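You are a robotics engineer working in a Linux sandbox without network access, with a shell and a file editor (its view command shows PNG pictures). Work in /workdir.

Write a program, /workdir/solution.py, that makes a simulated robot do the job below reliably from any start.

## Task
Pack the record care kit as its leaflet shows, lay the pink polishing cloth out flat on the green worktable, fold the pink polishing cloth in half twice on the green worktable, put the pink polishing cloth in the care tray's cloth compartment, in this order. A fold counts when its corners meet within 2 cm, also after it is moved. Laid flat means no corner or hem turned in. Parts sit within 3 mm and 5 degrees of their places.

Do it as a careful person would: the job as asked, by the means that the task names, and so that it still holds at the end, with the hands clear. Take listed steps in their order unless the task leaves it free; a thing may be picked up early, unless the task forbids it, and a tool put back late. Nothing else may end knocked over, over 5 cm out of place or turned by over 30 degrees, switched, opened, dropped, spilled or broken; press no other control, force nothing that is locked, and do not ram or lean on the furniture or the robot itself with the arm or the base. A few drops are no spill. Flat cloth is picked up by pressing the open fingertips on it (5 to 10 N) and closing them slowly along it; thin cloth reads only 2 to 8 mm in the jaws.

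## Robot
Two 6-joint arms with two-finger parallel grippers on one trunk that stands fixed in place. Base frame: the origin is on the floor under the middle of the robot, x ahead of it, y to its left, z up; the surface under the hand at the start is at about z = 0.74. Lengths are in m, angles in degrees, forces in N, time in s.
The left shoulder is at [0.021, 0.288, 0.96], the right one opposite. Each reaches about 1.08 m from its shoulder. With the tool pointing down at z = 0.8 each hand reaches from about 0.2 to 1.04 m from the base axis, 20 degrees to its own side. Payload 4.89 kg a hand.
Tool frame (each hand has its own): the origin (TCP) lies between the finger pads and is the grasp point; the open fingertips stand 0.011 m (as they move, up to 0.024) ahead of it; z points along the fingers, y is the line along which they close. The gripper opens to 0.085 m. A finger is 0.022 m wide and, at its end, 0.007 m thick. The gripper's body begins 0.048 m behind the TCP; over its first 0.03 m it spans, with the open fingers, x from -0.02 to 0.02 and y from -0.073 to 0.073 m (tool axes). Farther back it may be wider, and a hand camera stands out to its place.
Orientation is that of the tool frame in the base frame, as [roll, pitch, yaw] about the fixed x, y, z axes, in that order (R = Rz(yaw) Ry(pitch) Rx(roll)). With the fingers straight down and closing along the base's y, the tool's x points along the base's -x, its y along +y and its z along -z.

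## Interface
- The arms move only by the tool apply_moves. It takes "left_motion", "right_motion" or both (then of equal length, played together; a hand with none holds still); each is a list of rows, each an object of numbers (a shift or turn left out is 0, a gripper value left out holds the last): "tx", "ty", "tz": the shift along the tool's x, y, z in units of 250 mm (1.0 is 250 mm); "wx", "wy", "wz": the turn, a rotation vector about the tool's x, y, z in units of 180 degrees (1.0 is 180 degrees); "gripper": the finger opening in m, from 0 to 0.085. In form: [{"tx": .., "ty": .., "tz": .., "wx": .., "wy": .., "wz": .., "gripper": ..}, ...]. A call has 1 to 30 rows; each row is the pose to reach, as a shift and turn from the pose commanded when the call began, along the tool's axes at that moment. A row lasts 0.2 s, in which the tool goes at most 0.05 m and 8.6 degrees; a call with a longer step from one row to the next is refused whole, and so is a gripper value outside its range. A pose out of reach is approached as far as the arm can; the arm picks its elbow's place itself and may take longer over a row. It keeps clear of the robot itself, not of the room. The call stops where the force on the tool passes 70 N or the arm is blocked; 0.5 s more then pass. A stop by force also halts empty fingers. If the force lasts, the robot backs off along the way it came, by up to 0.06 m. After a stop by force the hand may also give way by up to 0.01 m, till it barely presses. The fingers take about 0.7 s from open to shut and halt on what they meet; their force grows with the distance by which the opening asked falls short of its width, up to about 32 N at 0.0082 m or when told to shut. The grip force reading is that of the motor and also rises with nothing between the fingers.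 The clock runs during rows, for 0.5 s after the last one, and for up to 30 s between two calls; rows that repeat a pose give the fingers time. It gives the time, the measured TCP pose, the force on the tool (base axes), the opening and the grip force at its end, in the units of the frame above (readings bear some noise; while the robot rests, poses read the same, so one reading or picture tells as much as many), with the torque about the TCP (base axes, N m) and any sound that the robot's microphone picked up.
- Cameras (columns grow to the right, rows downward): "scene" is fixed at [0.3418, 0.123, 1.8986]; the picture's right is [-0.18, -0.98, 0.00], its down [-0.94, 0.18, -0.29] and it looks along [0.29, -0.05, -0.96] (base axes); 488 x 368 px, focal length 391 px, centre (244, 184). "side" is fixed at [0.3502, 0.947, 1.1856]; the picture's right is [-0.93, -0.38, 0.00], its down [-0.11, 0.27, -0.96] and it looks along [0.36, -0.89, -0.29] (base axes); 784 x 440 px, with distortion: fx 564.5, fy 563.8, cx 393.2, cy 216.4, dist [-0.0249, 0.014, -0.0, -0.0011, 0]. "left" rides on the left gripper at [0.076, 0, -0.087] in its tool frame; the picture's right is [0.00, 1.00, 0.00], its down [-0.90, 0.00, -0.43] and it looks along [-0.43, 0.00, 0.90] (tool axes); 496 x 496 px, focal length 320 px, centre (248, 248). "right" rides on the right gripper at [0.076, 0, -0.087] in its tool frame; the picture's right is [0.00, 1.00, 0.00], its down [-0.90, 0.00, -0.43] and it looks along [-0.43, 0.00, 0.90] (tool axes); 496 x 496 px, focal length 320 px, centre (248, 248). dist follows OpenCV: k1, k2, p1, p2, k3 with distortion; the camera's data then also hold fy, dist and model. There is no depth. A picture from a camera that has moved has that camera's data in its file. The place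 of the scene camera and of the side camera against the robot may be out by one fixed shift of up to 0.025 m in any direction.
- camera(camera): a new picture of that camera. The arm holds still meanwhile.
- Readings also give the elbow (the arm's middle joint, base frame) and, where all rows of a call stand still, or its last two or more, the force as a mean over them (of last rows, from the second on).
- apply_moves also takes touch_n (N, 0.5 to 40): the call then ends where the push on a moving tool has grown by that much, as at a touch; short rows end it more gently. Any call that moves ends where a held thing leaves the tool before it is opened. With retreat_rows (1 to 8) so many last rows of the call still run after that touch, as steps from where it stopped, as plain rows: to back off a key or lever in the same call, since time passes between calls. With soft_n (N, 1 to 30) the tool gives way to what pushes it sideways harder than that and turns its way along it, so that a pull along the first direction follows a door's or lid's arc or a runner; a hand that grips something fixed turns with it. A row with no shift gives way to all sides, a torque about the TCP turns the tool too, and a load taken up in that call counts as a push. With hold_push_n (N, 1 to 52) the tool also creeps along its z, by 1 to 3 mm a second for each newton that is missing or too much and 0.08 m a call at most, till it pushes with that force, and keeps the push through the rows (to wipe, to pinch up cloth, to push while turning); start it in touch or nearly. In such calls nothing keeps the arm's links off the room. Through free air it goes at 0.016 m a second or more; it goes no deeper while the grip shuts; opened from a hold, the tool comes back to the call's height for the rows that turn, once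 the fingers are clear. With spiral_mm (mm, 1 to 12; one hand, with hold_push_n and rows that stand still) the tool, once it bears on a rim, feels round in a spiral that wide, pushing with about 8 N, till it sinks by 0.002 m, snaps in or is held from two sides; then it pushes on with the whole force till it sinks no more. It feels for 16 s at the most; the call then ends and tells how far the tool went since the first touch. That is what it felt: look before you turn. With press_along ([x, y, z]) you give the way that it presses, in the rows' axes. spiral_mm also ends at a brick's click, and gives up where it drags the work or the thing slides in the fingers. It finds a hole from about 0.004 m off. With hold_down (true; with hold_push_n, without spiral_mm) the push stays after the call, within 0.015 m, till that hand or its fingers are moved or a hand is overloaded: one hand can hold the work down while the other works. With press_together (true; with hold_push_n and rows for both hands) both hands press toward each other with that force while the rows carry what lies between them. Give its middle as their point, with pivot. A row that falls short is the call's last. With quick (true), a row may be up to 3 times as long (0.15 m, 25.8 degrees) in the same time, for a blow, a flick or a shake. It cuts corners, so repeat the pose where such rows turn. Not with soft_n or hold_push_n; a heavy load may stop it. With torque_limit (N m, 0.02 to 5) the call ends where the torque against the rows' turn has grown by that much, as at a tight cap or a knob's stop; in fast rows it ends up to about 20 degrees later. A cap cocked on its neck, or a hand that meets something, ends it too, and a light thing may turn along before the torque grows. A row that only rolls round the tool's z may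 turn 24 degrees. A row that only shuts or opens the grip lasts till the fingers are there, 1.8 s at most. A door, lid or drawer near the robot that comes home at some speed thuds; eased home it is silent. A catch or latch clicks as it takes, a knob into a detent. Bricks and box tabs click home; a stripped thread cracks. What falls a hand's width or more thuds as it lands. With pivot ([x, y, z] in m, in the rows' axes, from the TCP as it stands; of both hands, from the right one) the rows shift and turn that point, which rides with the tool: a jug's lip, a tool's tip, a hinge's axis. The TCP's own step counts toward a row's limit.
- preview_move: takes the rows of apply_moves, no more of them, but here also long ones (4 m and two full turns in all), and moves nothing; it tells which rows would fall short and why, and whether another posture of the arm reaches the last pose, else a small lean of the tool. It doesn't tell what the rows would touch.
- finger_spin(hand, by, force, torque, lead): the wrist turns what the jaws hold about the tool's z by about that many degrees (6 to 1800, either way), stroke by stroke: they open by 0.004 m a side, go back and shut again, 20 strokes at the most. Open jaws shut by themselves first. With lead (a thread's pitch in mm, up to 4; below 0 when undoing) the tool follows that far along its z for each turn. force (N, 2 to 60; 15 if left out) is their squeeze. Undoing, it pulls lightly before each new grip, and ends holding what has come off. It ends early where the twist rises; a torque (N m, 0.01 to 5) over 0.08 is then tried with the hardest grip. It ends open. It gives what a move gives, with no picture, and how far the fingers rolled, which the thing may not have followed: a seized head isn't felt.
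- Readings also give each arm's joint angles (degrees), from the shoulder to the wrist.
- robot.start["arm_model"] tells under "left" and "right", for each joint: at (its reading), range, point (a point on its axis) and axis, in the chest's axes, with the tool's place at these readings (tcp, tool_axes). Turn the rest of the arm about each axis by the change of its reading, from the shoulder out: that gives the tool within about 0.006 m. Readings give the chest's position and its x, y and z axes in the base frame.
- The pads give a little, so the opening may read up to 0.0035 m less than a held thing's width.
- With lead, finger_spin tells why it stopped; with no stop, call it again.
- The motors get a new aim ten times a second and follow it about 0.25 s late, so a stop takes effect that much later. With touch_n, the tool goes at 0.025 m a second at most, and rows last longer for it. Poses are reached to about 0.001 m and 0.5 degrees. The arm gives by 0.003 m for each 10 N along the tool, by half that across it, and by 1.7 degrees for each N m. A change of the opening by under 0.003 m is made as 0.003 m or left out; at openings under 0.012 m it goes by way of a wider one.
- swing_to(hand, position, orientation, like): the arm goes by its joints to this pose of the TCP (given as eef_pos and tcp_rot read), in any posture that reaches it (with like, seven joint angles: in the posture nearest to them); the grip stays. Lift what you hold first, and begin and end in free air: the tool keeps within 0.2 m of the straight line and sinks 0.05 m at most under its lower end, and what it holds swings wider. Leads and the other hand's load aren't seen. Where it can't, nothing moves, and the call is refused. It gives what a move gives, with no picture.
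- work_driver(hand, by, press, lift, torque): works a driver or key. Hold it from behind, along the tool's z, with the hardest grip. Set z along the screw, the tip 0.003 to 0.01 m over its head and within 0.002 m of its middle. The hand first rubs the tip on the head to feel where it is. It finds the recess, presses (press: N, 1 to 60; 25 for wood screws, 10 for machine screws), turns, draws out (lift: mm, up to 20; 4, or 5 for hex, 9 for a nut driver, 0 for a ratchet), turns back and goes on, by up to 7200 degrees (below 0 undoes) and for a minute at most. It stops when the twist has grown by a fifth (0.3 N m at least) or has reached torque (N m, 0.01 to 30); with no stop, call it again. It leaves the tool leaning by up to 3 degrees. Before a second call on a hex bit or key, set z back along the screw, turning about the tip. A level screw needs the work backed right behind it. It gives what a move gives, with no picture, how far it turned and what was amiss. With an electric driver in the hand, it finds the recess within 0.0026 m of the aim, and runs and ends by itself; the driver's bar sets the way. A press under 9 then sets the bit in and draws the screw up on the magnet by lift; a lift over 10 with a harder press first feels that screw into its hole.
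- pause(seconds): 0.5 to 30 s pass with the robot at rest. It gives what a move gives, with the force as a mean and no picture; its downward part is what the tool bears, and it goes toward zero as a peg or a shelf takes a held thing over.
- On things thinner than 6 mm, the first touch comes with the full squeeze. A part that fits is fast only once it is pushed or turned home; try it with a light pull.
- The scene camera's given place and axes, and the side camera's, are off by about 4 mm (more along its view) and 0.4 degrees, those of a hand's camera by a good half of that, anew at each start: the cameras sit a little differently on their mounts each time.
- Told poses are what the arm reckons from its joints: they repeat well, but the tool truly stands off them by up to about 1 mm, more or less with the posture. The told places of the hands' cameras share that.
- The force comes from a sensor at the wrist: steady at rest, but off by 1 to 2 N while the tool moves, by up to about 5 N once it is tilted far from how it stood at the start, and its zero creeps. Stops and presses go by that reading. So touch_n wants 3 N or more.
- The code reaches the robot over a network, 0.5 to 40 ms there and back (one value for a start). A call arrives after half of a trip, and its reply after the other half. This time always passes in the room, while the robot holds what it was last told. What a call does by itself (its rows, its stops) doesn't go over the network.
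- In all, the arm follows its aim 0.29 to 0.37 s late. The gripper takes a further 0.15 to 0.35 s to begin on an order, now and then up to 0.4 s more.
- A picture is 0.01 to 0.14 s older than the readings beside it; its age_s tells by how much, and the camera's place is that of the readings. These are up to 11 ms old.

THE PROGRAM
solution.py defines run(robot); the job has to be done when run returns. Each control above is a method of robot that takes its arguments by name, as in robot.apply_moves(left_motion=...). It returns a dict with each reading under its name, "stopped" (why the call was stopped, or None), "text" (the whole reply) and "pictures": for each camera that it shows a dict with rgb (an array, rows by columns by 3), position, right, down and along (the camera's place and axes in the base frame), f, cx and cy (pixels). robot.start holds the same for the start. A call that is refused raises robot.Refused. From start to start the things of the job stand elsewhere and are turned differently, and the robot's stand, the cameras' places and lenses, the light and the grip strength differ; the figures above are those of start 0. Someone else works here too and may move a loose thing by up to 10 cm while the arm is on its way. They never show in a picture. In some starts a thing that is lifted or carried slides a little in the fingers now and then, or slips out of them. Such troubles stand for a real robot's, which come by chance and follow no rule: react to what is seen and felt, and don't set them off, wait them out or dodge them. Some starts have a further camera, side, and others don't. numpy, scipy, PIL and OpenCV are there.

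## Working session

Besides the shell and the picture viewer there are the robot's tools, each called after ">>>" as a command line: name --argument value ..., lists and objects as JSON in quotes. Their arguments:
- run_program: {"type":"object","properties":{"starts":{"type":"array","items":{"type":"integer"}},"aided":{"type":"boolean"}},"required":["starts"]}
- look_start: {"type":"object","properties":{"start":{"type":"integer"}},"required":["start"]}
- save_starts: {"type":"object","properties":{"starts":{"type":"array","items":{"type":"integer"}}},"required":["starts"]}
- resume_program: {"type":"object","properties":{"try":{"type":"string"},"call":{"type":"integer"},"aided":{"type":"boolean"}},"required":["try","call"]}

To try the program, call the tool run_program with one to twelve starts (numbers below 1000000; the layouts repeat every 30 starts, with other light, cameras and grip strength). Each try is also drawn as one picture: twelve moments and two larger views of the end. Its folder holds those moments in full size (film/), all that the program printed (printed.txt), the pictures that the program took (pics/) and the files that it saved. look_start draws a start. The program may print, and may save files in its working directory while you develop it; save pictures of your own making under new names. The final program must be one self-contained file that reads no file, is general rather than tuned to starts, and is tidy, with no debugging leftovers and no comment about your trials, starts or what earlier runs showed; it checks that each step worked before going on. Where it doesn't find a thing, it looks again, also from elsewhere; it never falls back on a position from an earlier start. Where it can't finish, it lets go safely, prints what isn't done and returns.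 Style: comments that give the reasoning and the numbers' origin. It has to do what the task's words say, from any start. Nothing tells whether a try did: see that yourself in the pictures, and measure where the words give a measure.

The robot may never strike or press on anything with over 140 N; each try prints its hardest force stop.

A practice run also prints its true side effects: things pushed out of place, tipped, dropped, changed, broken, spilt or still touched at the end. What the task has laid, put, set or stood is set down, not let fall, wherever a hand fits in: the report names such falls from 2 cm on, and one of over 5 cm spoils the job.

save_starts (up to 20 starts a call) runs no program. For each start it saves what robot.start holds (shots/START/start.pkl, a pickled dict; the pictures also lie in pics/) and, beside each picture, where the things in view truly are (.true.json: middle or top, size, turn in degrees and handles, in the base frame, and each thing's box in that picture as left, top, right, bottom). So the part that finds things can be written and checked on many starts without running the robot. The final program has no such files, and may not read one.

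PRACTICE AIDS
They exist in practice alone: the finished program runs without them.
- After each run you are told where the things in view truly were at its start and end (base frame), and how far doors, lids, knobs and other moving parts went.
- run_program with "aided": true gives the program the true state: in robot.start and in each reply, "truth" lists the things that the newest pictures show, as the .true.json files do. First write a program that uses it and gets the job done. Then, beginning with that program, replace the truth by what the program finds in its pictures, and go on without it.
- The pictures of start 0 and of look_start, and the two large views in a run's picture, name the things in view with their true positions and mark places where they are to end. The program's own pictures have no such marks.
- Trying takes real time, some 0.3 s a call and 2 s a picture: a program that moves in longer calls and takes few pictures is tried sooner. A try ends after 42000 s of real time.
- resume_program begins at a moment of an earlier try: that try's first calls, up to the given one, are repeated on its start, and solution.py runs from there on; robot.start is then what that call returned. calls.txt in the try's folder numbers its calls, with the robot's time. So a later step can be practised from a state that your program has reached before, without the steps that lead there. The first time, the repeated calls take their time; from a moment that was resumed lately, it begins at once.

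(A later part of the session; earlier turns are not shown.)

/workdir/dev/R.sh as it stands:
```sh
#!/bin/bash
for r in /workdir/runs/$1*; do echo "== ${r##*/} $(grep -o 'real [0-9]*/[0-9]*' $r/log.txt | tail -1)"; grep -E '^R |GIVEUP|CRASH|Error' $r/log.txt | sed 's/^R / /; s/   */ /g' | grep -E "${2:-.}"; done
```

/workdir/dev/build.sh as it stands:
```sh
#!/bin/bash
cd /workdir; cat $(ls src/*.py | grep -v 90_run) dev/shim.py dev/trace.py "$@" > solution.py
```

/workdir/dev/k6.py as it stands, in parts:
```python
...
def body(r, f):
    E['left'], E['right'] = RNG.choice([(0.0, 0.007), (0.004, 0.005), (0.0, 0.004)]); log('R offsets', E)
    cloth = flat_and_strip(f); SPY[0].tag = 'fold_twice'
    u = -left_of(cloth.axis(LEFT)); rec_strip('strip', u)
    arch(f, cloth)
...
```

>>> run_program --starts '[421,451,883,913,94,124,96,126,110,140,123,351]'

```text
start 421: the program ran to its end; ended at 186 s after 117 calls; force stops 0; side effects: none; picture: runs/069_start421/film.png
truly, at the start (base frame, m): record care tray middle [0.677, -0.2, 0.761], turned -90.0 degrees; blue cleaner bottle middle [0.556, 0.121, 0.788], turned 67.0 degrees; orange cleaner bottle middle [0.53, -0.385, 0.776], turned -93.0 degrees; yellow stylus brush middle [0.53, -0.082, 0.774], turned -90.0 degrees; silver record weight middle [0.446, -0.027, 0.768], turned 152.0 degrees; black stylus scale middle [0.465, -0.365, 0.76], turned -84.0 degrees; walnut record brush middle [0.461, -0.23, 0.765], turned -104.0 degrees; green bubble level middle [0.478, -0.118, 0.76], turned -64.0 degrees; brass spindle adapter middle [0.53, -0.31, 0.765], turned -88.0 degrees; red stylus box middle [0.53, -0.148, 0.762], turned -85.0 degrees; purple stylus gel pot middle [0.533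, -0.232, 0.762], turned -95.0 degrees; pink polishing cloth middle [0.75, 0.341, 0.758], its own corners [[0.761, 0.466, 0.76], [0.75, 0.364, 0.741], [0.83, 0.269, 0.741], [0.659, 0.336, 0.741]], 32% lying open; green worktable top [0.72, -0.18, 0.74], turned -90.0 degrees; care tray's cloth compartment top [0.677, -0.079, 0.755], turned -90.0 degrees; beige work board middle [0.605, -0.2, 0.744], turned -90.0 degrees
truly, at the end (base frame, m): record care tray middle [0.677, -0.2, 0.761], turned -90.0 degrees; blue cleaner bottle middle [0.735, -0.254, 0.802], turned 83.0 degrees; orange cleaner bottle middle [0.53, -0.385, 0.776], turned -93.0 degrees; yellow stylus brush middle [0.53, -0.082, 0.774], turned -90.0 degrees; silver record weight middle [0.675, -0.264, 0.774], turned 156.0 degrees; black stylus scale middle [0.465, -0.365, 0.76], turned -84.0 degrees; walnut record brush middle [0.461, -0.23, 0.765], turned -104.0 degrees; green bubble level middle [0.478, -0.118, 0.76], turned -64.0 degrees; brass spindle adapter middle [0.53, -0.31, 0.765], turned -88.0 degrees; red stylus box middle [0.53, -0.148, 0.762], turned -85.0 degrees; purple stylus gel pot middle [0.533, -0.232, 0.762], turned -95.0 degrees; pink polishing cloth middle [0.579, 0.203, 0.743], its own corners [[0.69, 0.294, 0.744], [0.687, 0.29, 0.742], [0.439, 0.227, 0.741], [0.441, 0.227, 0.743]], 52% lying open; green worktable top [0.72, -0.18, 0.74], turned -90.0 degrees; care tray's cloth compartment top [0.677, -0.079, 0.755], turned -90.0 degrees; beige work board middle [0.605, -0.2, 0.744], turned -90.0 degrees

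start 451: the program ran to its end; ended at 184 s after 115 calls; force stops 0; side effects: none; picture: runs/069_start451/film.png
truly, at the start (base frame, m): record care tray middle [0.677, -0.2, 0.761], turned -90.0 degrees; blue cleaner bottle middle [0.556, 0.121, 0.788], turned 67.0 degrees; orange cleaner bottle middle [0.53, -0.385, 0.776], turned -93.0 degrees; yellow stylus brush middle [0.53, -0.082, 0.774], turned -90.0 degrees; silver record weight middle [0.446, -0.027, 0.768], turned 152.0 degrees; black stylus scale middle [0.465, -0.365, 0.76], turned -84.0 degrees; walnut record brush middle [0.461, -0.23, 0.765], turned -104.0 degrees; green bubble level middle [0.478, -0.118, 0.76], turned -64.0 degrees; brass spindle adapter middle [0.53, -0.31, 0.765], turned -88.0 degrees; red stylus box middle [0.53, -0.148, 0.762], turned -85.0 degrees; purple stylus gel pot middle [0.533, -0.232, 0.762], turned -95.0 degrees; pink polishing cloth middle [0.75, 0.341, 0.758], its own corners [[0.761, 0.466, 0.76], [0.75, 0.364, 0.741], [0.83, 0.269, 0.741], [0.659, 0.336, 0.741]], 32% lying open; green worktable top [0.72, -0.18, 0.74], turned -90.0 degrees; care tray's cloth compartment top [0.677, -0.079, 0.755], turned -90.0 degrees; beige work board middle [0.605, -0.2, 0.744], turned -90.0 degrees
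truly, at the end (base frame, m): record care tray middle [0.677, -0.2, 0.761], turned -90.0 degrees; blue cleaner bottle middle [0.734, -0.255, 0.802], turned 85.0 degrees; orange cleaner bottle middle [0.53, -0.385, 0.776], turned -93.0 degrees; yellow stylus brush middle [0.53, -0.082, 0.774], turned -90.0 degrees; silver record weight middle [0.675, -0.264, 0.774], turned 148.0 degrees; black stylus scale middle [0.465, -0.365, 0.76], turned -84.0 degrees; walnut record brush middle [0.461, -0.23, 0.765], turned -104.0 degrees; green bubble level middle [0.478, -0.118, 0.76], turned -64.0 degrees; brass spindle adapter middle [0.53, -0.31, 0.765], turned -88.0 degrees; red stylus box middle [0.53, -0.148, 0.762], turned -85.0 degrees; purple stylus gel pot middle [0.533, -0.232, 0.762], turned -95.0 degrees; pink polishing cloth middle [0.58, 0.208, 0.743], its own corners [[0.691, 0.299, 0.746], [0.688, 0.296, 0.744], [0.44, 0.231, 0.741], [0.442, 0.234, 0.743]], 52% lying open; green worktable top [0.72, -0.18, 0.74], turned -90.0 degrees; beige work board middle [0.605, -0.2, 0.744], turned -90.0 degrees

start 883: the program ran to its end; ended at 150 s after 95 calls; force stops 0; side effects: none; picture: runs/069_start883/film.png
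truly, at the start (base frame, m): record care tray middle [0.627, -0.25, 0.761], turned -90.0 degrees; blue cleaner bottle middle [0.515, 0.021, 0.788], turned 137.0 degrees; orange cleaner bottle middle [0.491, -0.442, 0.776], turned -176.0 degrees; yellow stylus brush middle [0.48, -0.132, 0.774], turned -90.0 degrees; silver record weight middle [0.389, -0.107, 0.768], turned 170.0 degrees; black stylus scale middle [0.408, -0.485, 0.756], turned 180.0 degrees; walnut record brush middle [0.415, -0.29, 0.765], turned -94.0 degrees; green bubble level middle [0.392, -0.18, 0.76], turned 19.0 degrees; brass spindle adapter middle [0.48, -0.36, 0.765], turned -88.0 degrees; red stylus box middle [0.493, -0.195, 0.762], turned -111.0 degrees; purple stylus gel pot middle [0.487, -0.292, 0.762], turned 122.0 degrees; pink polishing cloth middle [0.679, 0.285, 0.757], its own corners [[0.685, 0.403, 0.741], [0.703, 0.303, 0.741], [0.764, 0.22, 0.741], [0.58, 0.271, 0.741]], 33% lying open; green worktable top [0.67, -0.23, 0.74], turned -90.0 degrees; care tray's cloth compartment top [0.627, -0.129, 0.755], turned -90.0 degrees; beige work board middle [0.555, -0.25, 0.744], turned -90.0 degrees
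truly, at the end (base frame, m): record care tray middle [0.627, -0.25, 0.761], turned -90.0 degrees; blue cleaner bottle middle [0.685, -0.305, 0.802], turned 145.0 degrees; orange cleaner bottle middle [0.491, -0.442, 0.776], turned -176.0 degrees; yellow stylus brush middle [0.48, -0.132, 0.774], turned -90.0 degrees; silver record weight middle [0.625, -0.315, 0.774], turned 165.0 degrees; black stylus scale middle [0.408, -0.485, 0.756], turned 180.0 degrees; walnut record brush middle [0.415, -0.29, 0.765], turned -94.0 degrees; green bubble level middle [0.392, -0.18, 0.76], turned 19.0 degrees; brass spindle adapter middle [0.48, -0.36, 0.765], turned -88.0 degrees; red stylus box middle [0.493, -0.195, 0.762], turned -111.0 degrees; purple stylus gel pot middle [0.487, -0.292, 0.762], turned 122.0 degrees; pink polishing cloth middle [0.579, 0.148, 0.743], its own corners [[0.691, 0.239, 0.744], [0.68, 0.232, 0.742], [0.437, 0.171, 0.741], [0.443, 0.174, 0.742]], 52% lying open; green worktable top [0.67, -0.23, 0.74], turned -90.0 degrees; care tray's cloth compartment top [0.627, -0.129, 0.755], turned -90.0 degrees; care kit leaflet middle [1.048, 0.2, 0.975], turned -91.0 degrees

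start 913: the program ran to its end; ended at 139 s after 95 calls; force stops 0; side effects: none; picture: runs/069_start913/film.png
truly, at the start (base frame, m): record care tray middle [0.627, -0.25, 0.761], turned -90.0 degrees; blue cleaner bottle middle [0.515, 0.021, 0.788], turned 137.0 degrees; orange cleaner bottle middle [0.491, -0.442, 0.776], turned -176.0 degrees; yellow stylus brush middle [0.48, -0.132, 0.774], turned -90.0 degrees; silver record weight middle [0.389, -0.107, 0.768], turned 170.0 degrees; black stylus scale middle [0.408, -0.485, 0.756], turned 180.0 degrees; walnut record brush middle [0.415, -0.29, 0.765], turned -94.0 degrees; green bubble level middle [0.392, -0.18, 0.76], turned 19.0 degrees; brass spindle adapter middle [0.48, -0.36, 0.765], turned -88.0 degrees; red stylus box middle [0.493, -0.195, 0.762], turned -111.0 degrees; purple stylus gel pot middle [0.487, -0.292, 0.762], turned 122.0 degrees; pink polishing cloth middle [0.679, 0.285, 0.757], its own corners [[0.685, 0.403, 0.741], [0.703, 0.303, 0.741], [0.764, 0.22, 0.741], [0.58, 0.271, 0.741]], 33% lying open; green worktable top [0.67, -0.23, 0.74], turned -90.0 degrees; care tray's cloth compartment top [0.627, -0.129, 0.755], turned -90.0 degrees; beige work board middle [0.555, -0.25, 0.744], turned -90.0 degrees
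truly, at the end (base frame, m): record care tray middle [0.627, -0.25, 0.761], turned -90.0 degrees; blue cleaner bottle middle [0.685, -0.304, 0.802], turned 151.0 degrees; orange cleaner bottle middle [0.491, -0.442, 0.776], turned -176.0 degrees; yellow stylus brush middle [0.48, -0.132, 0.774], turned -90.0 degrees; silver record weight middle [0.624, -0.315, 0.774], turned 178.0 degrees; black stylus scale middle [0.408, -0.485, 0.756], turned 180.0 degrees; walnut record brush middle [0.415, -0.29, 0.765], turned -94.0 degrees; green bubble level middle [0.392, -0.18, 0.76], turned 19.0 degrees; brass spindle adapter middle [0.48, -0.36, 0.765], turned -88.0 degrees; red stylus box middle [0.493, -0.195, 0.762], turned -111.0 degrees; purple stylus gel pot middle [0.487, -0.292, 0.762], turned 122.0 degrees; pink polishing cloth middle [0.579, 0.153, 0.743], its own corners [[0.691, 0.244, 0.744], [0.68, 0.237, 0.742], [0.437, 0.175, 0.741], [0.442, 0.179, 0.742]], 52% lying open; green worktable top [0.67, -0.23, 0.74], turned -90.0 degrees; care tray's cloth compartment top [0.627, -0.129, 0.755], turned -90.0 degrees; care kit leaflet middle [1.048, 0.2, 0.975], turned -91.0 degrees

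start 94: the program ran to its end; ended at 169 s after 106 calls; force stops 0; side effects: none; picture: runs/069_start94/film.png
truly, at the start (base frame, m): record care tray middle [0.577, -0.1, 0.761], turned -90.0 degrees; blue cleaner bottle middle [0.485, 0.237, 0.788], turned -55.0 degrees; orange cleaner bottle middle [0.413, -0.261, 0.776], turned 101.0 degrees; yellow stylus brush middle [0.451, 0.046, 0.774], turned -112.0 degrees; silver record weight middle [0.374, 0.078, 0.768], turned -70.0 degrees; black stylus scale middle [0.377, -0.341, 0.756], turned 30.0 degrees; walnut record brush middle [0.365, -0.14, 0.765], turned -94.0 degrees; green bubble level middle [0.363, 0.001, 0.76], turned 169.0 degrees; brass spindle adapter middle [0.43, -0.21, 0.765], turned -88.0 degrees; red stylus box middle [0.436, 0.002, 0.762], turned -5.0 degrees; purple stylus gel pot middle [0.433, -0.132, 0.762], turned -95.0 degrees; pink polishing cloth middle [0.644, 0.416, 0.759], its own corners [[0.619, 0.539, 0.753], [0.625, 0.436, 0.741], [0.741, 0.332, 0.741], [0.545, 0.4, 0.741]], 36% lying open; green worktable top [0.62, -0.08, 0.74], turned -90.0 degrees; care tray's cloth compartment top [0.577, 0.021, 0.755], turned -90.0 degrees; beige work board middle [0.505, -0.1, 0.744], turned -90.0 degrees; box leaflet middle [0.995, -0.53, 0.975], turned -90.0 degrees
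truly, at the end (base frame, m): record care tray middle [0.577, -0.1, 0.761], turned -90.0 degrees; blue cleaner bottle middle [0.635, -0.155, 0.802], turned -45.0 degrees; orange cleaner bottle middle [0.413, -0.261, 0.776], turned 101.0 degrees; yellow stylus brush middle [0.451, 0.046, 0.774], turned -112.0 degrees; silver record weight middle [0.575, -0.165, 0.774], turned -67.0 degrees; black stylus scale middle [0.377, -0.341, 0.756], turned 30.0 degrees; walnut record brush middle [0.365, -0.14, 0.765], turned -94.0 degrees; green bubble level middle [0.363, 0.001, 0.76], turned 169.0 degrees; brass spindle adapter middle [0.43, -0.21, 0.765], turned -88.0 degrees; red stylus box middle [0.436, 0.002, 0.762], turned -5.0 degrees; purple stylus gel pot middle [0.433, -0.132, 0.762], turned -95.0 degrees; pink polishing cloth middle [0.58, 0.303, 0.743], its own corners [[0.436, 0.308, 0.743], [0.678, 0.389, 0.744], [0.696, 0.394, 0.747], [0.447, 0.345, 0.75]], 54% lying open; green worktable top [0.62, -0.08, 0.74], turned -90.0 degrees; care tray's cloth compartment top [0.577, 0.021, 0.755], turned -90.0 degrees; beige work board middle [0.505, -0.1, 0.744], turned -90.0 degrees; care kit leaflet middle [0.995, 0.37, 0.975], turned -90.0 degrees

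start 124: the program ran to its end; ended at 180 s after 114 calls; force stops 0; side effects: none; picture: runs/069_start124/film.png
truly, at the start (base frame, m): record care tray middle [0.577, -0.1, 0.761], turned -90.0 degrees; blue cleaner bottle middle [0.485, 0.237, 0.788], turned -55.0 degrees; orange cleaner bottle middle [0.413, -0.261, 0.776], turned 101.0 degrees; yellow stylus brush middle [0.451, 0.046, 0.774], turned -112.0 degrees; silver record weight middle [0.374, 0.078, 0.768], turned -70.0 degrees; black stylus scale middle [0.377, -0.341, 0.756], turned 30.0 degrees; walnut record brush middle [0.365, -0.14, 0.765], turned -94.0 degrees; green bubble level middle [0.363, 0.001, 0.76], turned 169.0 degrees; brass spindle adapter middle [0.43, -0.21, 0.765], turned -88.0 degrees; red stylus box middle [0.436, 0.002, 0.762], turned -5.0 degrees; purple stylus gel pot middle [0.433, -0.132, 0.762], turned -95.0 degrees; pink polishing cloth middle [0.644, 0.416, 0.759], its own corners [[0.619, 0.539, 0.753], [0.625, 0.436, 0.741], [0.741, 0.332, 0.741], [0.545, 0.4, 0.741]], 36% lying open; green worktable top [0.62, -0.08, 0.74], turned -90.0 degrees; care tray's cloth compartment top [0.577, 0.021, 0.755], turned -90.0 degrees; care kit leaflet middle [0.995, 0.37, 0.975], turned -90.0 degrees; beige work board middle [0.505, -0.1, 0.744], turned -90.0 degrees
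truly, at the end (base frame, m): record care tray middle [0.577, -0.1, 0.761], turned -90.0 degrees; blue cleaner bottle middle [0.635, -0.155, 0.802], turned -47.0 degrees; orange cleaner bottle middle [0.413, -0.261, 0.776], turned 102.0 degrees; yellow stylus brush middle [0.451, 0.046, 0.774], turned -112.0 degrees; silver record weight middle [0.575, -0.165, 0.774], turned -77.0 degrees; black stylus scale middle [0.377, -0.341, 0.756], turned 30.0 degrees; walnut record brush middle [0.365, -0.14, 0.765], turned -94.0 degrees; green bubble level middle [0.363, 0.001, 0.76], turned 169.0 degrees; brass spindle adapter middle [0.43, -0.21, 0.765], turned -88.0 degrees; red stylus box middle [0.436, 0.002, 0.762], turned -5.0 degrees; purple stylus gel pot middle [0.433, -0.132, 0.762], turned -95.0 degrees; pink polishing cloth middle [0.578, 0.298, 0.743], its own corners [[0.686, 0.388, 0.75], [0.682, 0.383, 0.742], [0.437, 0.321, 0.741], [0.442, 0.322, 0.743]], 52% lying open; green worktable top [0.62, -0.08, 0.74], turned -90.0 degrees; care tray's cloth compartment top [0.577, 0.021, 0.755], turned -90.0 degrees; beige work board middle [0.505, -0.1, 0.744], turned -90.0 degrees; care kit leaflet middle [0.995, 0.37, 0.975], turned -90.0 degrees

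start 96: the program ran to its end; ended at 197 s after 126 calls; force stops 0; side effects: none; picture: runs/069_start96/film.png
truly, at the start (base frame, m): record care tray middle [0.527, -0.2, 0.761], turned -90.0 degrees; blue cleaner bottle middle [0.425, 0.087, 0.788], turned -117.0 degrees; orange cleaner bottle middle [0.399, -0.375, 0.776], turned 25.0 degrees; yellow stylus brush middle [0.393, -0.072, 0.774], turned 57.0 degrees; silver record weight middle [0.288, -0.02, 0.768], turned -77.0 degrees; black stylus scale middle [0.307, -0.431, 0.758], turned 145.0 degrees; walnut record brush middle [0.315, -0.24, 0.765], turned -94.0 degrees; green bubble level middle [0.319, -0.142, 0.76], turned -110.0 degrees; brass spindle adapter middle [0.38, -0.31, 0.765], turned -88.0 degrees; red stylus box middle [0.38, -0.148, 0.762], turned -85.0 degrees; purple stylus gel pot middle [0.383, -0.232, 0.762], turned -95.0 degrees; pink polishing cloth middle [0.646, 0.368, 0.757], its own corners [[0.667, 0.485, 0.741], [0.661, 0.384, 0.741], [0.722, 0.296, 0.741], [0.547, 0.36, 0.741]], 33% lying open; green worktable top [0.57, -0.18, 0.74], turned -90.0 degrees; care tray's cloth compartment top [0.527, -0.079, 0.755], turned -90.0 degrees; care kit leaflet middle [0.95, 0.257, 0.975], turned -91.0 degrees; beige work board middle [0.455, -0.2, 0.744], turned -90.0 degrees
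truly, at the end (base frame, m): record care tray middle [0.527, -0.2, 0.761], turned -90.0 degrees; blue cleaner bottle middle [0.585, -0.255, 0.802], turned -107.0 degrees; orange cleaner bottle middle [0.399, -0.375, 0.776], turned 25.0 degrees; yellow stylus brush middle [0.393, -0.072, 0.774], turned 57.0 degrees; silver record weight middle [0.525, -0.264, 0.774], turned -78.0 degrees; black stylus scale middle [0.307, -0.431, 0.758], turned 145.0 degrees; walnut record brush middle [0.315, -0.24, 0.765], turned -94.0 degrees; green bubble level middle [0.319, -0.142, 0.76], turned -110.0 degrees; brass spindle adapter middle [0.38, -0.31, 0.765], turned -88.0 degrees; red stylus box middle [0.38, -0.148, 0.762], turned -85.0 degrees; purple stylus gel pot middle [0.383, -0.232, 0.762], turned -95.0 degrees; pink polishing cloth middle [0.579, 0.204, 0.742], its own corners [[0.439, 0.228, 0.743], [0.686, 0.289, 0.744], [0.689, 0.292, 0.741], [0.44, 0.227, 0.741]], 52% lying open; green worktable top [0.57, -0.18, 0.74], turned -90.0 degrees; care tray's cloth compartment top [0.527, -0.079, 0.755], turned -90.0 degrees; care kit leaflet middle [0.95, 0.257, 0.975], turned -91.0 degrees; beige work board middle [0.455, -0.2, 0.744], turned -90.0 degrees

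start 126: the program ran to its end; ended at 239 s after 158 calls; force stops 0; side effects: none; picture: runs/069_start126/film.png
truly, at the start (base frame, m): record care tray middle [0.527, -0.2, 0.761], turned -90.0 degrees; blue cleaner bottle middle [0.425, 0.088, 0.788], turned -117.0 degrees; orange cleaner bottle middle [0.399, -0.375, 0.776], turned 25.0 degrees; yellow stylus brush middle [0.393, -0.072, 0.774], turned 57.0 degrees; silver record weight middle [0.288, -0.02, 0.768], turned -77.0 degrees; black stylus scale middle [0.308, -0.431, 0.758], turned 145.0 degrees; walnut record brush middle [0.315, -0.24, 0.765], turned -94.0 degrees; green bubble level middle [0.319, -0.142, 0.76], turned -110.0 degrees; brass spindle adapter middle [0.38, -0.31, 0.765], turned -88.0 degrees; red stylus box middle [0.38, -0.148, 0.762], turned -85.0 degrees; purple stylus gel pot middle [0.383, -0.232, 0.762], turned -95.0 degrees; pink polishing cloth middle [0.646, 0.368, 0.757], its own corners [[0.666, 0.485, 0.741], [0.661, 0.384, 0.741], [0.722, 0.297, 0.741], [0.547, 0.36, 0.741]], 33% lying open; green worktable top [0.57, -0.18, 0.74], turned -90.0 degrees; care tray's cloth compartment top [0.527, -0.079, 0.755], turned -90.0 degrees; care kit leaflet middle [0.95, 0.257, 0.975], turned -91.0 degrees; beige work board middle [0.455, -0.2, 0.744], turned -90.0 degrees
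truly, at the end (base frame, m): record care tray middle [0.527, -0.2, 0.761], turned -90.0 degrees; blue cleaner bottle middle [0.585, -0.255, 0.802], turned -26.0 degrees; orange cleaner bottle middle [0.399, -0.375, 0.776], turned 25.0 degrees; yellow stylus brush middle [0.393, -0.072, 0.774], turned 57.0 degrees; silver record weight middle [0.526, -0.264, 0.774], turned -73.0 degrees; black stylus scale middle [0.308, -0.431, 0.758], turned 145.0 degrees; walnut record brush middle [0.315, -0.24, 0.765], turned -94.0 degrees; green bubble level middle [0.319, -0.142, 0.76], turned -110.0 degrees; brass spindle adapter middle [0.38, -0.31, 0.765], turned -88.0 degrees; red stylus box middle [0.38, -0.148, 0.762], turned -85.0 degrees; purple stylus gel pot middle [0.383, -0.232, 0.762], turned -95.0 degrees; pink polishing cloth middle [0.58, 0.204, 0.742], its own corners [[0.441, 0.229, 0.742], [0.687, 0.289, 0.749], [0.689, 0.293, 0.748], [0.441, 0.227, 0.741]], 52% lying open; green worktable top [0.57, -0.18, 0.74], turned -90.0 degrees; care tray's cloth compartment top [0.527, -0.079, 0.755], turned -90.0 degrees; care kit leaflet middle [0.95, 0.257, 0.975], turned -91.0 degrees; beige work board middle [0.455, -0.2, 0.744], turned -90.0 degrees

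start 110: the program ran to its end; ended at 155 s after 95 calls; force stops 0; side effects: none; picture: runs/069_start110/film.png
truly, at the start (base frame, m): record care tray middle [0.725, -0.209, 0.761], turned -91.0 degrees; blue cleaner bottle middle [0.6, 0.126, 0.788], turned 55.0 degrees; orange cleaner bottle middle [0.575, -0.392, 0.776], turned -94.0 degrees; yellow stylus brush middle [0.579, -0.089, 0.774], turned -91.0 degrees; silver record weight middle [0.489, -0.014, 0.768], turned -150.0 degrees; black stylus scale middle [0.51, -0.371, 0.76], turned -85.0 degrees; walnut record brush middle [0.512, -0.246, 0.765], turned -95.0 degrees; green bubble level middle [0.541, -0.084, 0.76], turned 0.0 degrees; brass spindle adapter middle [0.572, -0.33, 0.765], turned 54.0 degrees; red stylus box middle [0.578, -0.155, 0.762], turned -86.0 degrees; purple stylus gel pot middle [0.58, -0.239, 0.762], turned -96.0 degrees; pink polishing cloth middle [0.768, 0.384, 0.759], its own corners [[0.81, 0.499, 0.742], [0.799, 0.394, 0.741], [0.84, 0.309, 0.741], [0.671, 0.383, 0.741]], 31% lying open; green worktable top [0.77, -0.18, 0.74], turned -90.0 degrees; care tray's cloth compartment top [0.726, -0.088, 0.755], turned -91.0 degrees; beige work board middle [0.653, -0.208, 0.744], turned -91.0 degrees
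truly, at the end (base frame, m): record care tray middle [0.725, -0.209, 0.761], turned -91.0 degrees; blue cleaner bottle middle [0.782, -0.266, 0.802], turned 67.0 degrees; orange cleaner bottle middle [0.575, -0.392, 0.776], turned -94.0 degrees; yellow stylus brush middle [0.579, -0.089, 0.774], turned -91.0 degrees; silver record weight middle [0.721, -0.274, 0.774], turned -152.0 degrees; black stylus scale middle [0.51, -0.371, 0.76], turned -85.0 degrees; walnut record brush middle [0.512, -0.246, 0.765], turned -95.0 degrees; green bubble level middle [0.541, -0.084, 0.76], turned 0.0 degrees; brass spindle adapter middle [0.572, -0.33, 0.765], turned 54.0 degrees; red stylus box middle [0.578, -0.155, 0.762], turned -86.0 degrees; purple stylus gel pot middle [0.58, -0.239, 0.762], turned -96.0 degrees; pink polishing cloth middle [0.624, 0.199, 0.743], its own corners [[0.735, 0.29, 0.744], [0.725, 0.285, 0.741], [0.482, 0.222, 0.741], [0.486, 0.223, 0.743]], 52% lying open; beige work board middle [0.653, -0.208, 0.744], turned -91.0 degrees

start 140: the program ran to its end; ended at 179 s after 115 calls; force stops 0; side effects: none; picture: runs/069_start140/film.png
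truly, at the start (base frame, m): record care tray middle [0.725, -0.209, 0.761], turned -91.0 degrees; blue cleaner bottle middle [0.599, 0.126, 0.788], turned 55.0 degrees; orange cleaner bottle middle [0.575, -0.392, 0.776], turned -94.0 degrees; yellow stylus brush middle [0.579, -0.089, 0.774], turned -91.0 degrees; silver record weight middle [0.489, -0.014, 0.768], turned -150.0 degrees; black stylus scale middle [0.511, -0.371, 0.76], turned -85.0 degrees; walnut record brush middle [0.512, -0.246, 0.765], turned -95.0 degrees; green bubble level middle [0.541, -0.083, 0.76], turned 0.0 degrees; brass spindle adapter middle [0.572, -0.33, 0.765], turned 54.0 degrees; red stylus box middle [0.578, -0.155, 0.762], turned -86.0 degrees; purple stylus gel pot middle [0.58, -0.239, 0.762], turned -96.0 degrees; pink polishing cloth middle [0.768, 0.384, 0.759], its own corners [[0.809, 0.499, 0.742], [0.799, 0.394, 0.741], [0.84, 0.31, 0.741], [0.671, 0.383, 0.741]], 31% lying open; green worktable top [0.77, -0.18, 0.74], turned -90.0 degrees; care tray's cloth compartment top [0.726, -0.088, 0.755], turned -91.0 degrees; beige work board middle [0.653, -0.208, 0.744], turned -91.0 degrees
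truly, at the end (base frame, m): record care tray middle [0.725, -0.209, 0.761], turned -91.0 degrees; blue cleaner bottle middle [0.782, -0.265, 0.802], turned 69.0 degrees; orange cleaner bottle middle [0.575, -0.392, 0.776], turned -94.0 degrees; yellow stylus brush middle [0.579, -0.089, 0.774], turned -91.0 degrees; silver record weight middle [0.722, -0.274, 0.774], turned -158.0 degrees; black stylus scale middle [0.511, -0.371, 0.76], turned -85.0 degrees; walnut record brush middle [0.512, -0.246, 0.765], turned -95.0 degrees; green bubble level middle [0.541, -0.083, 0.76], turned 0.0 degrees; brass spindle adapter middle [0.572, -0.33, 0.765], turned 54.0 degrees; red stylus box middle [0.578, -0.155, 0.762], turned -86.0 degrees; purple stylus gel pot middle [0.58, -0.239, 0.762], turned -96.0 degrees; pink polishing cloth middle [0.624, 0.199, 0.743], its own corners [[0.735, 0.29, 0.743], [0.73, 0.287, 0.741], [0.483, 0.221, 0.743], [0.486, 0.222, 0.746]], 52% lying open; green worktable top [0.77, -0.18, 0.74], turned -90.0 degrees; care tray's cloth compartment top [0.726, -0.088, 0.755], turned -91.0 degrees; beige work board middle [0.653, -0.208, 0.744], turned -91.0 degrees

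start 123: the program ran to its end; ended at 189 s after 119 calls; force stops 0; side effects: none; picture: runs/069_start123/film.png
truly, at the start (base frame, m): record care tray middle [0.677, -0.15, 0.761], turned -90.0 degrees; blue cleaner bottle middle [0.611, 0.141, 0.788], turned 48.0 degrees; orange cleaner bottle middle [0.53, -0.335, 0.776], turned -93.0 degrees; yellow stylus brush middle [0.53, -0.068, 0.774], turned -18.0 degrees; silver record weight middle [0.502, 0.06, 0.768], turned 12.0 degrees; black stylus scale middle [0.461, -0.389, 0.757], turned 47.0 degrees; walnut record brush middle [0.465, -0.19, 0.765], turned -94.0 degrees; green bubble level middle [0.489, -0.051, 0.76], turned -180.0 degrees; brass spindle adapter middle [0.529, -0.281, 0.765], turned -137.0 degrees; red stylus box middle [0.527, -0.126, 0.762], turned 167.0 degrees; purple stylus gel pot middle [0.533, -0.182, 0.762], turned -95.0 degrees; pink polishing cloth middle [0.74, 0.424, 0.757], its own corners [[0.738, 0.53, 0.741], [0.739, 0.445, 0.741], [0.821, 0.36, 0.741], [0.644, 0.418, 0.741]], 32% lying open; green worktable top [0.72, -0.13, 0.74], turned -90.0 degrees; care tray's cloth compartment top [0.677, -0.029, 0.755], turned -90.0 degrees; beige work board middle [0.605, -0.15, 0.744], turned -90.0 degrees
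truly, at the end (base frame, m): record care tray middle [0.677, -0.15, 0.761], turned -90.0 degrees; blue cleaner bottle middle [0.735, -0.205, 0.802], turned 56.0 degrees; yellow stylus brush middle [0.53, -0.068, 0.774], turned -18.0 degrees; silver record weight middle [0.675, -0.215, 0.774], turned 8.0 degrees; black stylus scale middle [0.461, -0.389, 0.757], turned 47.0 degrees; walnut record brush middle [0.465, -0.19, 0.765], turned -94.0 degrees; green bubble level middle [0.489, -0.051, 0.76], turned -180.0 degrees; red stylus box middle [0.527, -0.126, 0.762], turned 167.0 degrees; purple stylus gel pot middle [0.533, -0.182, 0.762], turned -95.0 degrees; pink polishing cloth middle [0.579, 0.252, 0.742], its own corners [[0.69, 0.344, 0.743], [0.685, 0.341, 0.741], [0.438, 0.275, 0.743], [0.441, 0.277, 0.744]], 53% lying open; green worktable top [0.72, -0.13, 0.74], turned -90.0 degrees; care tray's cloth compartment top [0.677, -0.029, 0.755], turned -90.0 degrees; beige work board middle [0.605, -0.15, 0.744], turned -90.0 degrees

start 351: the program ran to its end; ended at 204 s after 131 calls; force stops 0; side effects: none; picture: runs/069_start351/film.png
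truly, at the start (base frame, m): record care tray middle [0.677, -0.15, 0.761], turned -90.0 degrees; blue cleaner bottle middle [0.475, 0.14, 0.758], turned -178.0 degrees; orange cleaner bottle middle [0.53, -0.335, 0.776], turned -93.0 degrees; yellow stylus brush middle [0.523, -0.01, 0.774], turned -2.0 degrees; silver record weight middle [0.601, 0.123, 0.759], turned 86.0 degrees; black stylus scale middle [0.465, -0.315, 0.76], turned -84.0 degrees; walnut record brush middle [0.465, -0.19, 0.765], turned -94.0 degrees; green bubble level middle [0.418, -0.024, 0.756], turned -60.0 degrees; brass spindle adapter middle [0.53, -0.26, 0.765], turned -88.0 degrees; red stylus box middle [0.53, -0.098, 0.762], turned -85.0 degrees; purple stylus gel pot middle [0.539, -0.174, 0.762], turned -9.0 degrees; pink polishing cloth middle [0.772, 0.362, 0.758], its own corners [[0.782, 0.467, 0.741], [0.788, 0.376, 0.741], [0.846, 0.293, 0.741], [0.676, 0.363, 0.741]], 31% lying open; green worktable top [0.72, -0.13, 0.74], turned -90.0 degrees; care tray's cloth compartment top [0.677, -0.029, 0.755], turned -90.0 degrees; beige work board middle [0.605, -0.15, 0.744], turned -90.0 degrees
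truly, at the end (base frame, m): record care tray middle [0.677, -0.15, 0.761], turned -90.0 degrees; blue cleaner bottle middle [0.736, -0.205, 0.802], turned -151.0 degrees; orange cleaner bottle middle [0.53, -0.335, 0.776], turned -93.0 degrees; yellow stylus brush middle [0.523, -0.01, 0.774], turned -2.0 degrees; silver record weight middle [0.674, -0.215, 0.774], turned 90.0 degrees; black stylus scale middle [0.465, -0.315, 0.76], turned -84.0 degrees; walnut record brush middle [0.465, -0.19, 0.765], turned -94.0 degrees; green bubble level middle [0.418, -0.024, 0.756], turned -60.0 degrees; brass spindle adapter middle [0.53, -0.26, 0.765], turned -88.0 degrees; red stylus box middle [0.53, -0.098, 0.762], turned -85.0 degrees; purple stylus gel pot middle [0.539, -0.174, 0.762], turned -9.0 degrees; pink polishing cloth middle [0.58, 0.252, 0.742], its own corners [[0.69, 0.343, 0.742], [0.689, 0.34, 0.741], [0.44, 0.276, 0.742], [0.441, 0.278, 0.743]], 53% lying open; green worktable top [0.72, -0.13, 0.74], turned -90.0 degrees; care tray's cloth compartment top [0.677, -0.029, 0.755], turned -90.0 degrees; beige work board middle [0.605, -0.15, 0.744], turned -90.0 degrees
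```

```bash
cd /workdir && dev/R.sh 069 | cut -c1-200; tail -22 runs/069_start421/log.txt | cut -c1-220
```

```text
== 069_start110 real 2/381
 offsets {'left': 0.0, 'right': 0.004}
CRASH Traceback (most recent call last):
KeyError: 'pink polishing cloth'
== 069_start123 real 3/509
 offsets {'left': 0.0, 'right': 0.004}
CRASH Traceback (most recent call last):
KeyError: 'pink polishing cloth'
== 069_start124 real 3/491
 offsets {'left': 0.0, 'right': 0.007}
CRASH Traceback (most recent call last):
KeyError: 'pink polishing cloth'
== 069_start126 real 2/577
 offsets {'left': 0.0, 'right': 0.004}
CRASH Traceback (most recent call last):
KeyError: 'pink polishing cloth'
== 069_start140 real 3/423
 offsets {'left': 0.0, 'right': 0.004}
CRASH Traceback (most recent call last):
KeyError: 'pink polishing cloth'
== 069_start351 real 2/514
 offsets {'left': 0.004, 'right': 0.005}
CRASH Traceback (most recent call last):
KeyError: 'pink polishing cloth'
== 069_start421 real 3/473
 offsets {'left': 0.0, 'right': 0.007}
CRASH Traceback (most recent call last):
KeyError: 'pink polishing cloth'
== 069_start451 real 3/478
 offsets {'left': 0.0, 'right': 0.004}
CRASH Traceback (most recent call last):
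KeyError: 'pink polishing cloth'
== 069_start883 real 2/369
 offsets {'left': 0.004, 'right': 0.005}
CRASH Traceback (most recent call last):
KeyError: 'pink polishing cloth'
== 069_start913 real 1/334
 offsets {'left': 0.0, 'right': 0.007}
CRASH Traceback (most recent call last):
KeyError: 'pink polishing cloth'
== 069_start94 real 3/482
 offsets {'left': 0.0, 'right': 0.007}
CRASH Traceback (most recent call last):
KeyError: 'pink polishing cloth'
== 069_start96 real 2/527
 offsets {'left': 0.004, 'right': 0.005}
CRASH Traceback (most recent call last):
KeyError: 'pink polishing cloth'
 [114] apply 9 {'quick': True} real 3/473 t 185.9  ('r', [0.5582, 0.1684, 0.9788], [180.0, -11.8, 64.8], [-0.1, -0.3, 0.1], 0.0851)
 [115] pic v028 right 
  OUT sides [129. 260. 127. 259.] span [135. 261.] area 0.514  True 691,295:0.79- 440,226:0.61- 723,168:0.52- 471,102:0.44-
 [116] pic v029 scene 
CRASH Traceback (most recent call last):
  File "solution.py", line 2435, in run
    try: body(*prepare(robot)); log('DONE')
         ~~~~^^^^^^^^^^^^^^^^^
  File "solution.py", line 2591, in body
    cloth = flat_and_strip(f); SPY[0].tag = 'fold_twice'
  File "solution.py", line 2518, in flat_and_strip
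    S = strip_order(-left_of(cloth.axis(LEFT)))[0]
        ~~~~~~~~~~~^^^^^^^^^^^^^^^^^^^^^^^^^^^^
  File "solution.py", line 2465, in strip_order
    S, top = look_truth(); far = np.argsort(-S[:, :2] @ u)
             ~~~~~~~~~~^^
  File "solution.py", line 2461, in look_truth
    SPY[0].camera('scene'); return np.array(TRUTH['pink polishing cloth']['own_corners']) * 1000, 1000 * (TRUTH['pink polishing cloth']['top_z'] - TABLE_Z)
                                            ~~~~~^^^^^^^^^^^^^^^^^^^^^^^^
KeyError: 'pink polishing cloth'

 [117] pic v030 scene 
```

```bash
cd /workdir && sed -i "s/RNG.choice(\[(0.0, 0.007), (0.004, 0.005), (0.0, 0.004)\]); log('R offsets', E)/0.0, 0.0/" dev/k6.py && tail -6 dev/k6.py && dev/build.sh dev/c0.py dev/k0.py dev/k6.py; timeout 200 python dev/mock2.py 1 2>&1 | tail -1; grep -E "^R (arch|off|free)|CRASH|Error|GIVEUP" /tmp/mock/log.txt | cut -c1-120 | tail -12
```

```text
def body(r, f):
    E['left'], E['right'] = 0.0, 0.0
    cloth = flat_and_strip(f); SPY[0].tag = 'fold_twice'
    u = -left_of(cloth.axis(LEFT)); rec_strip('strip', u)
    arch(f, cloth)
run = guarded(body)
min stretch 0.27 least hand distance 0.02
R arch force 20 over 0 stow (0.014, 0.05) spans [129. 257.]
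R free | al   15  -38 -133 lat -208  -95 -100 dz  -19  -19  -19 top 56 | err 209 spans [127. 256.]
```

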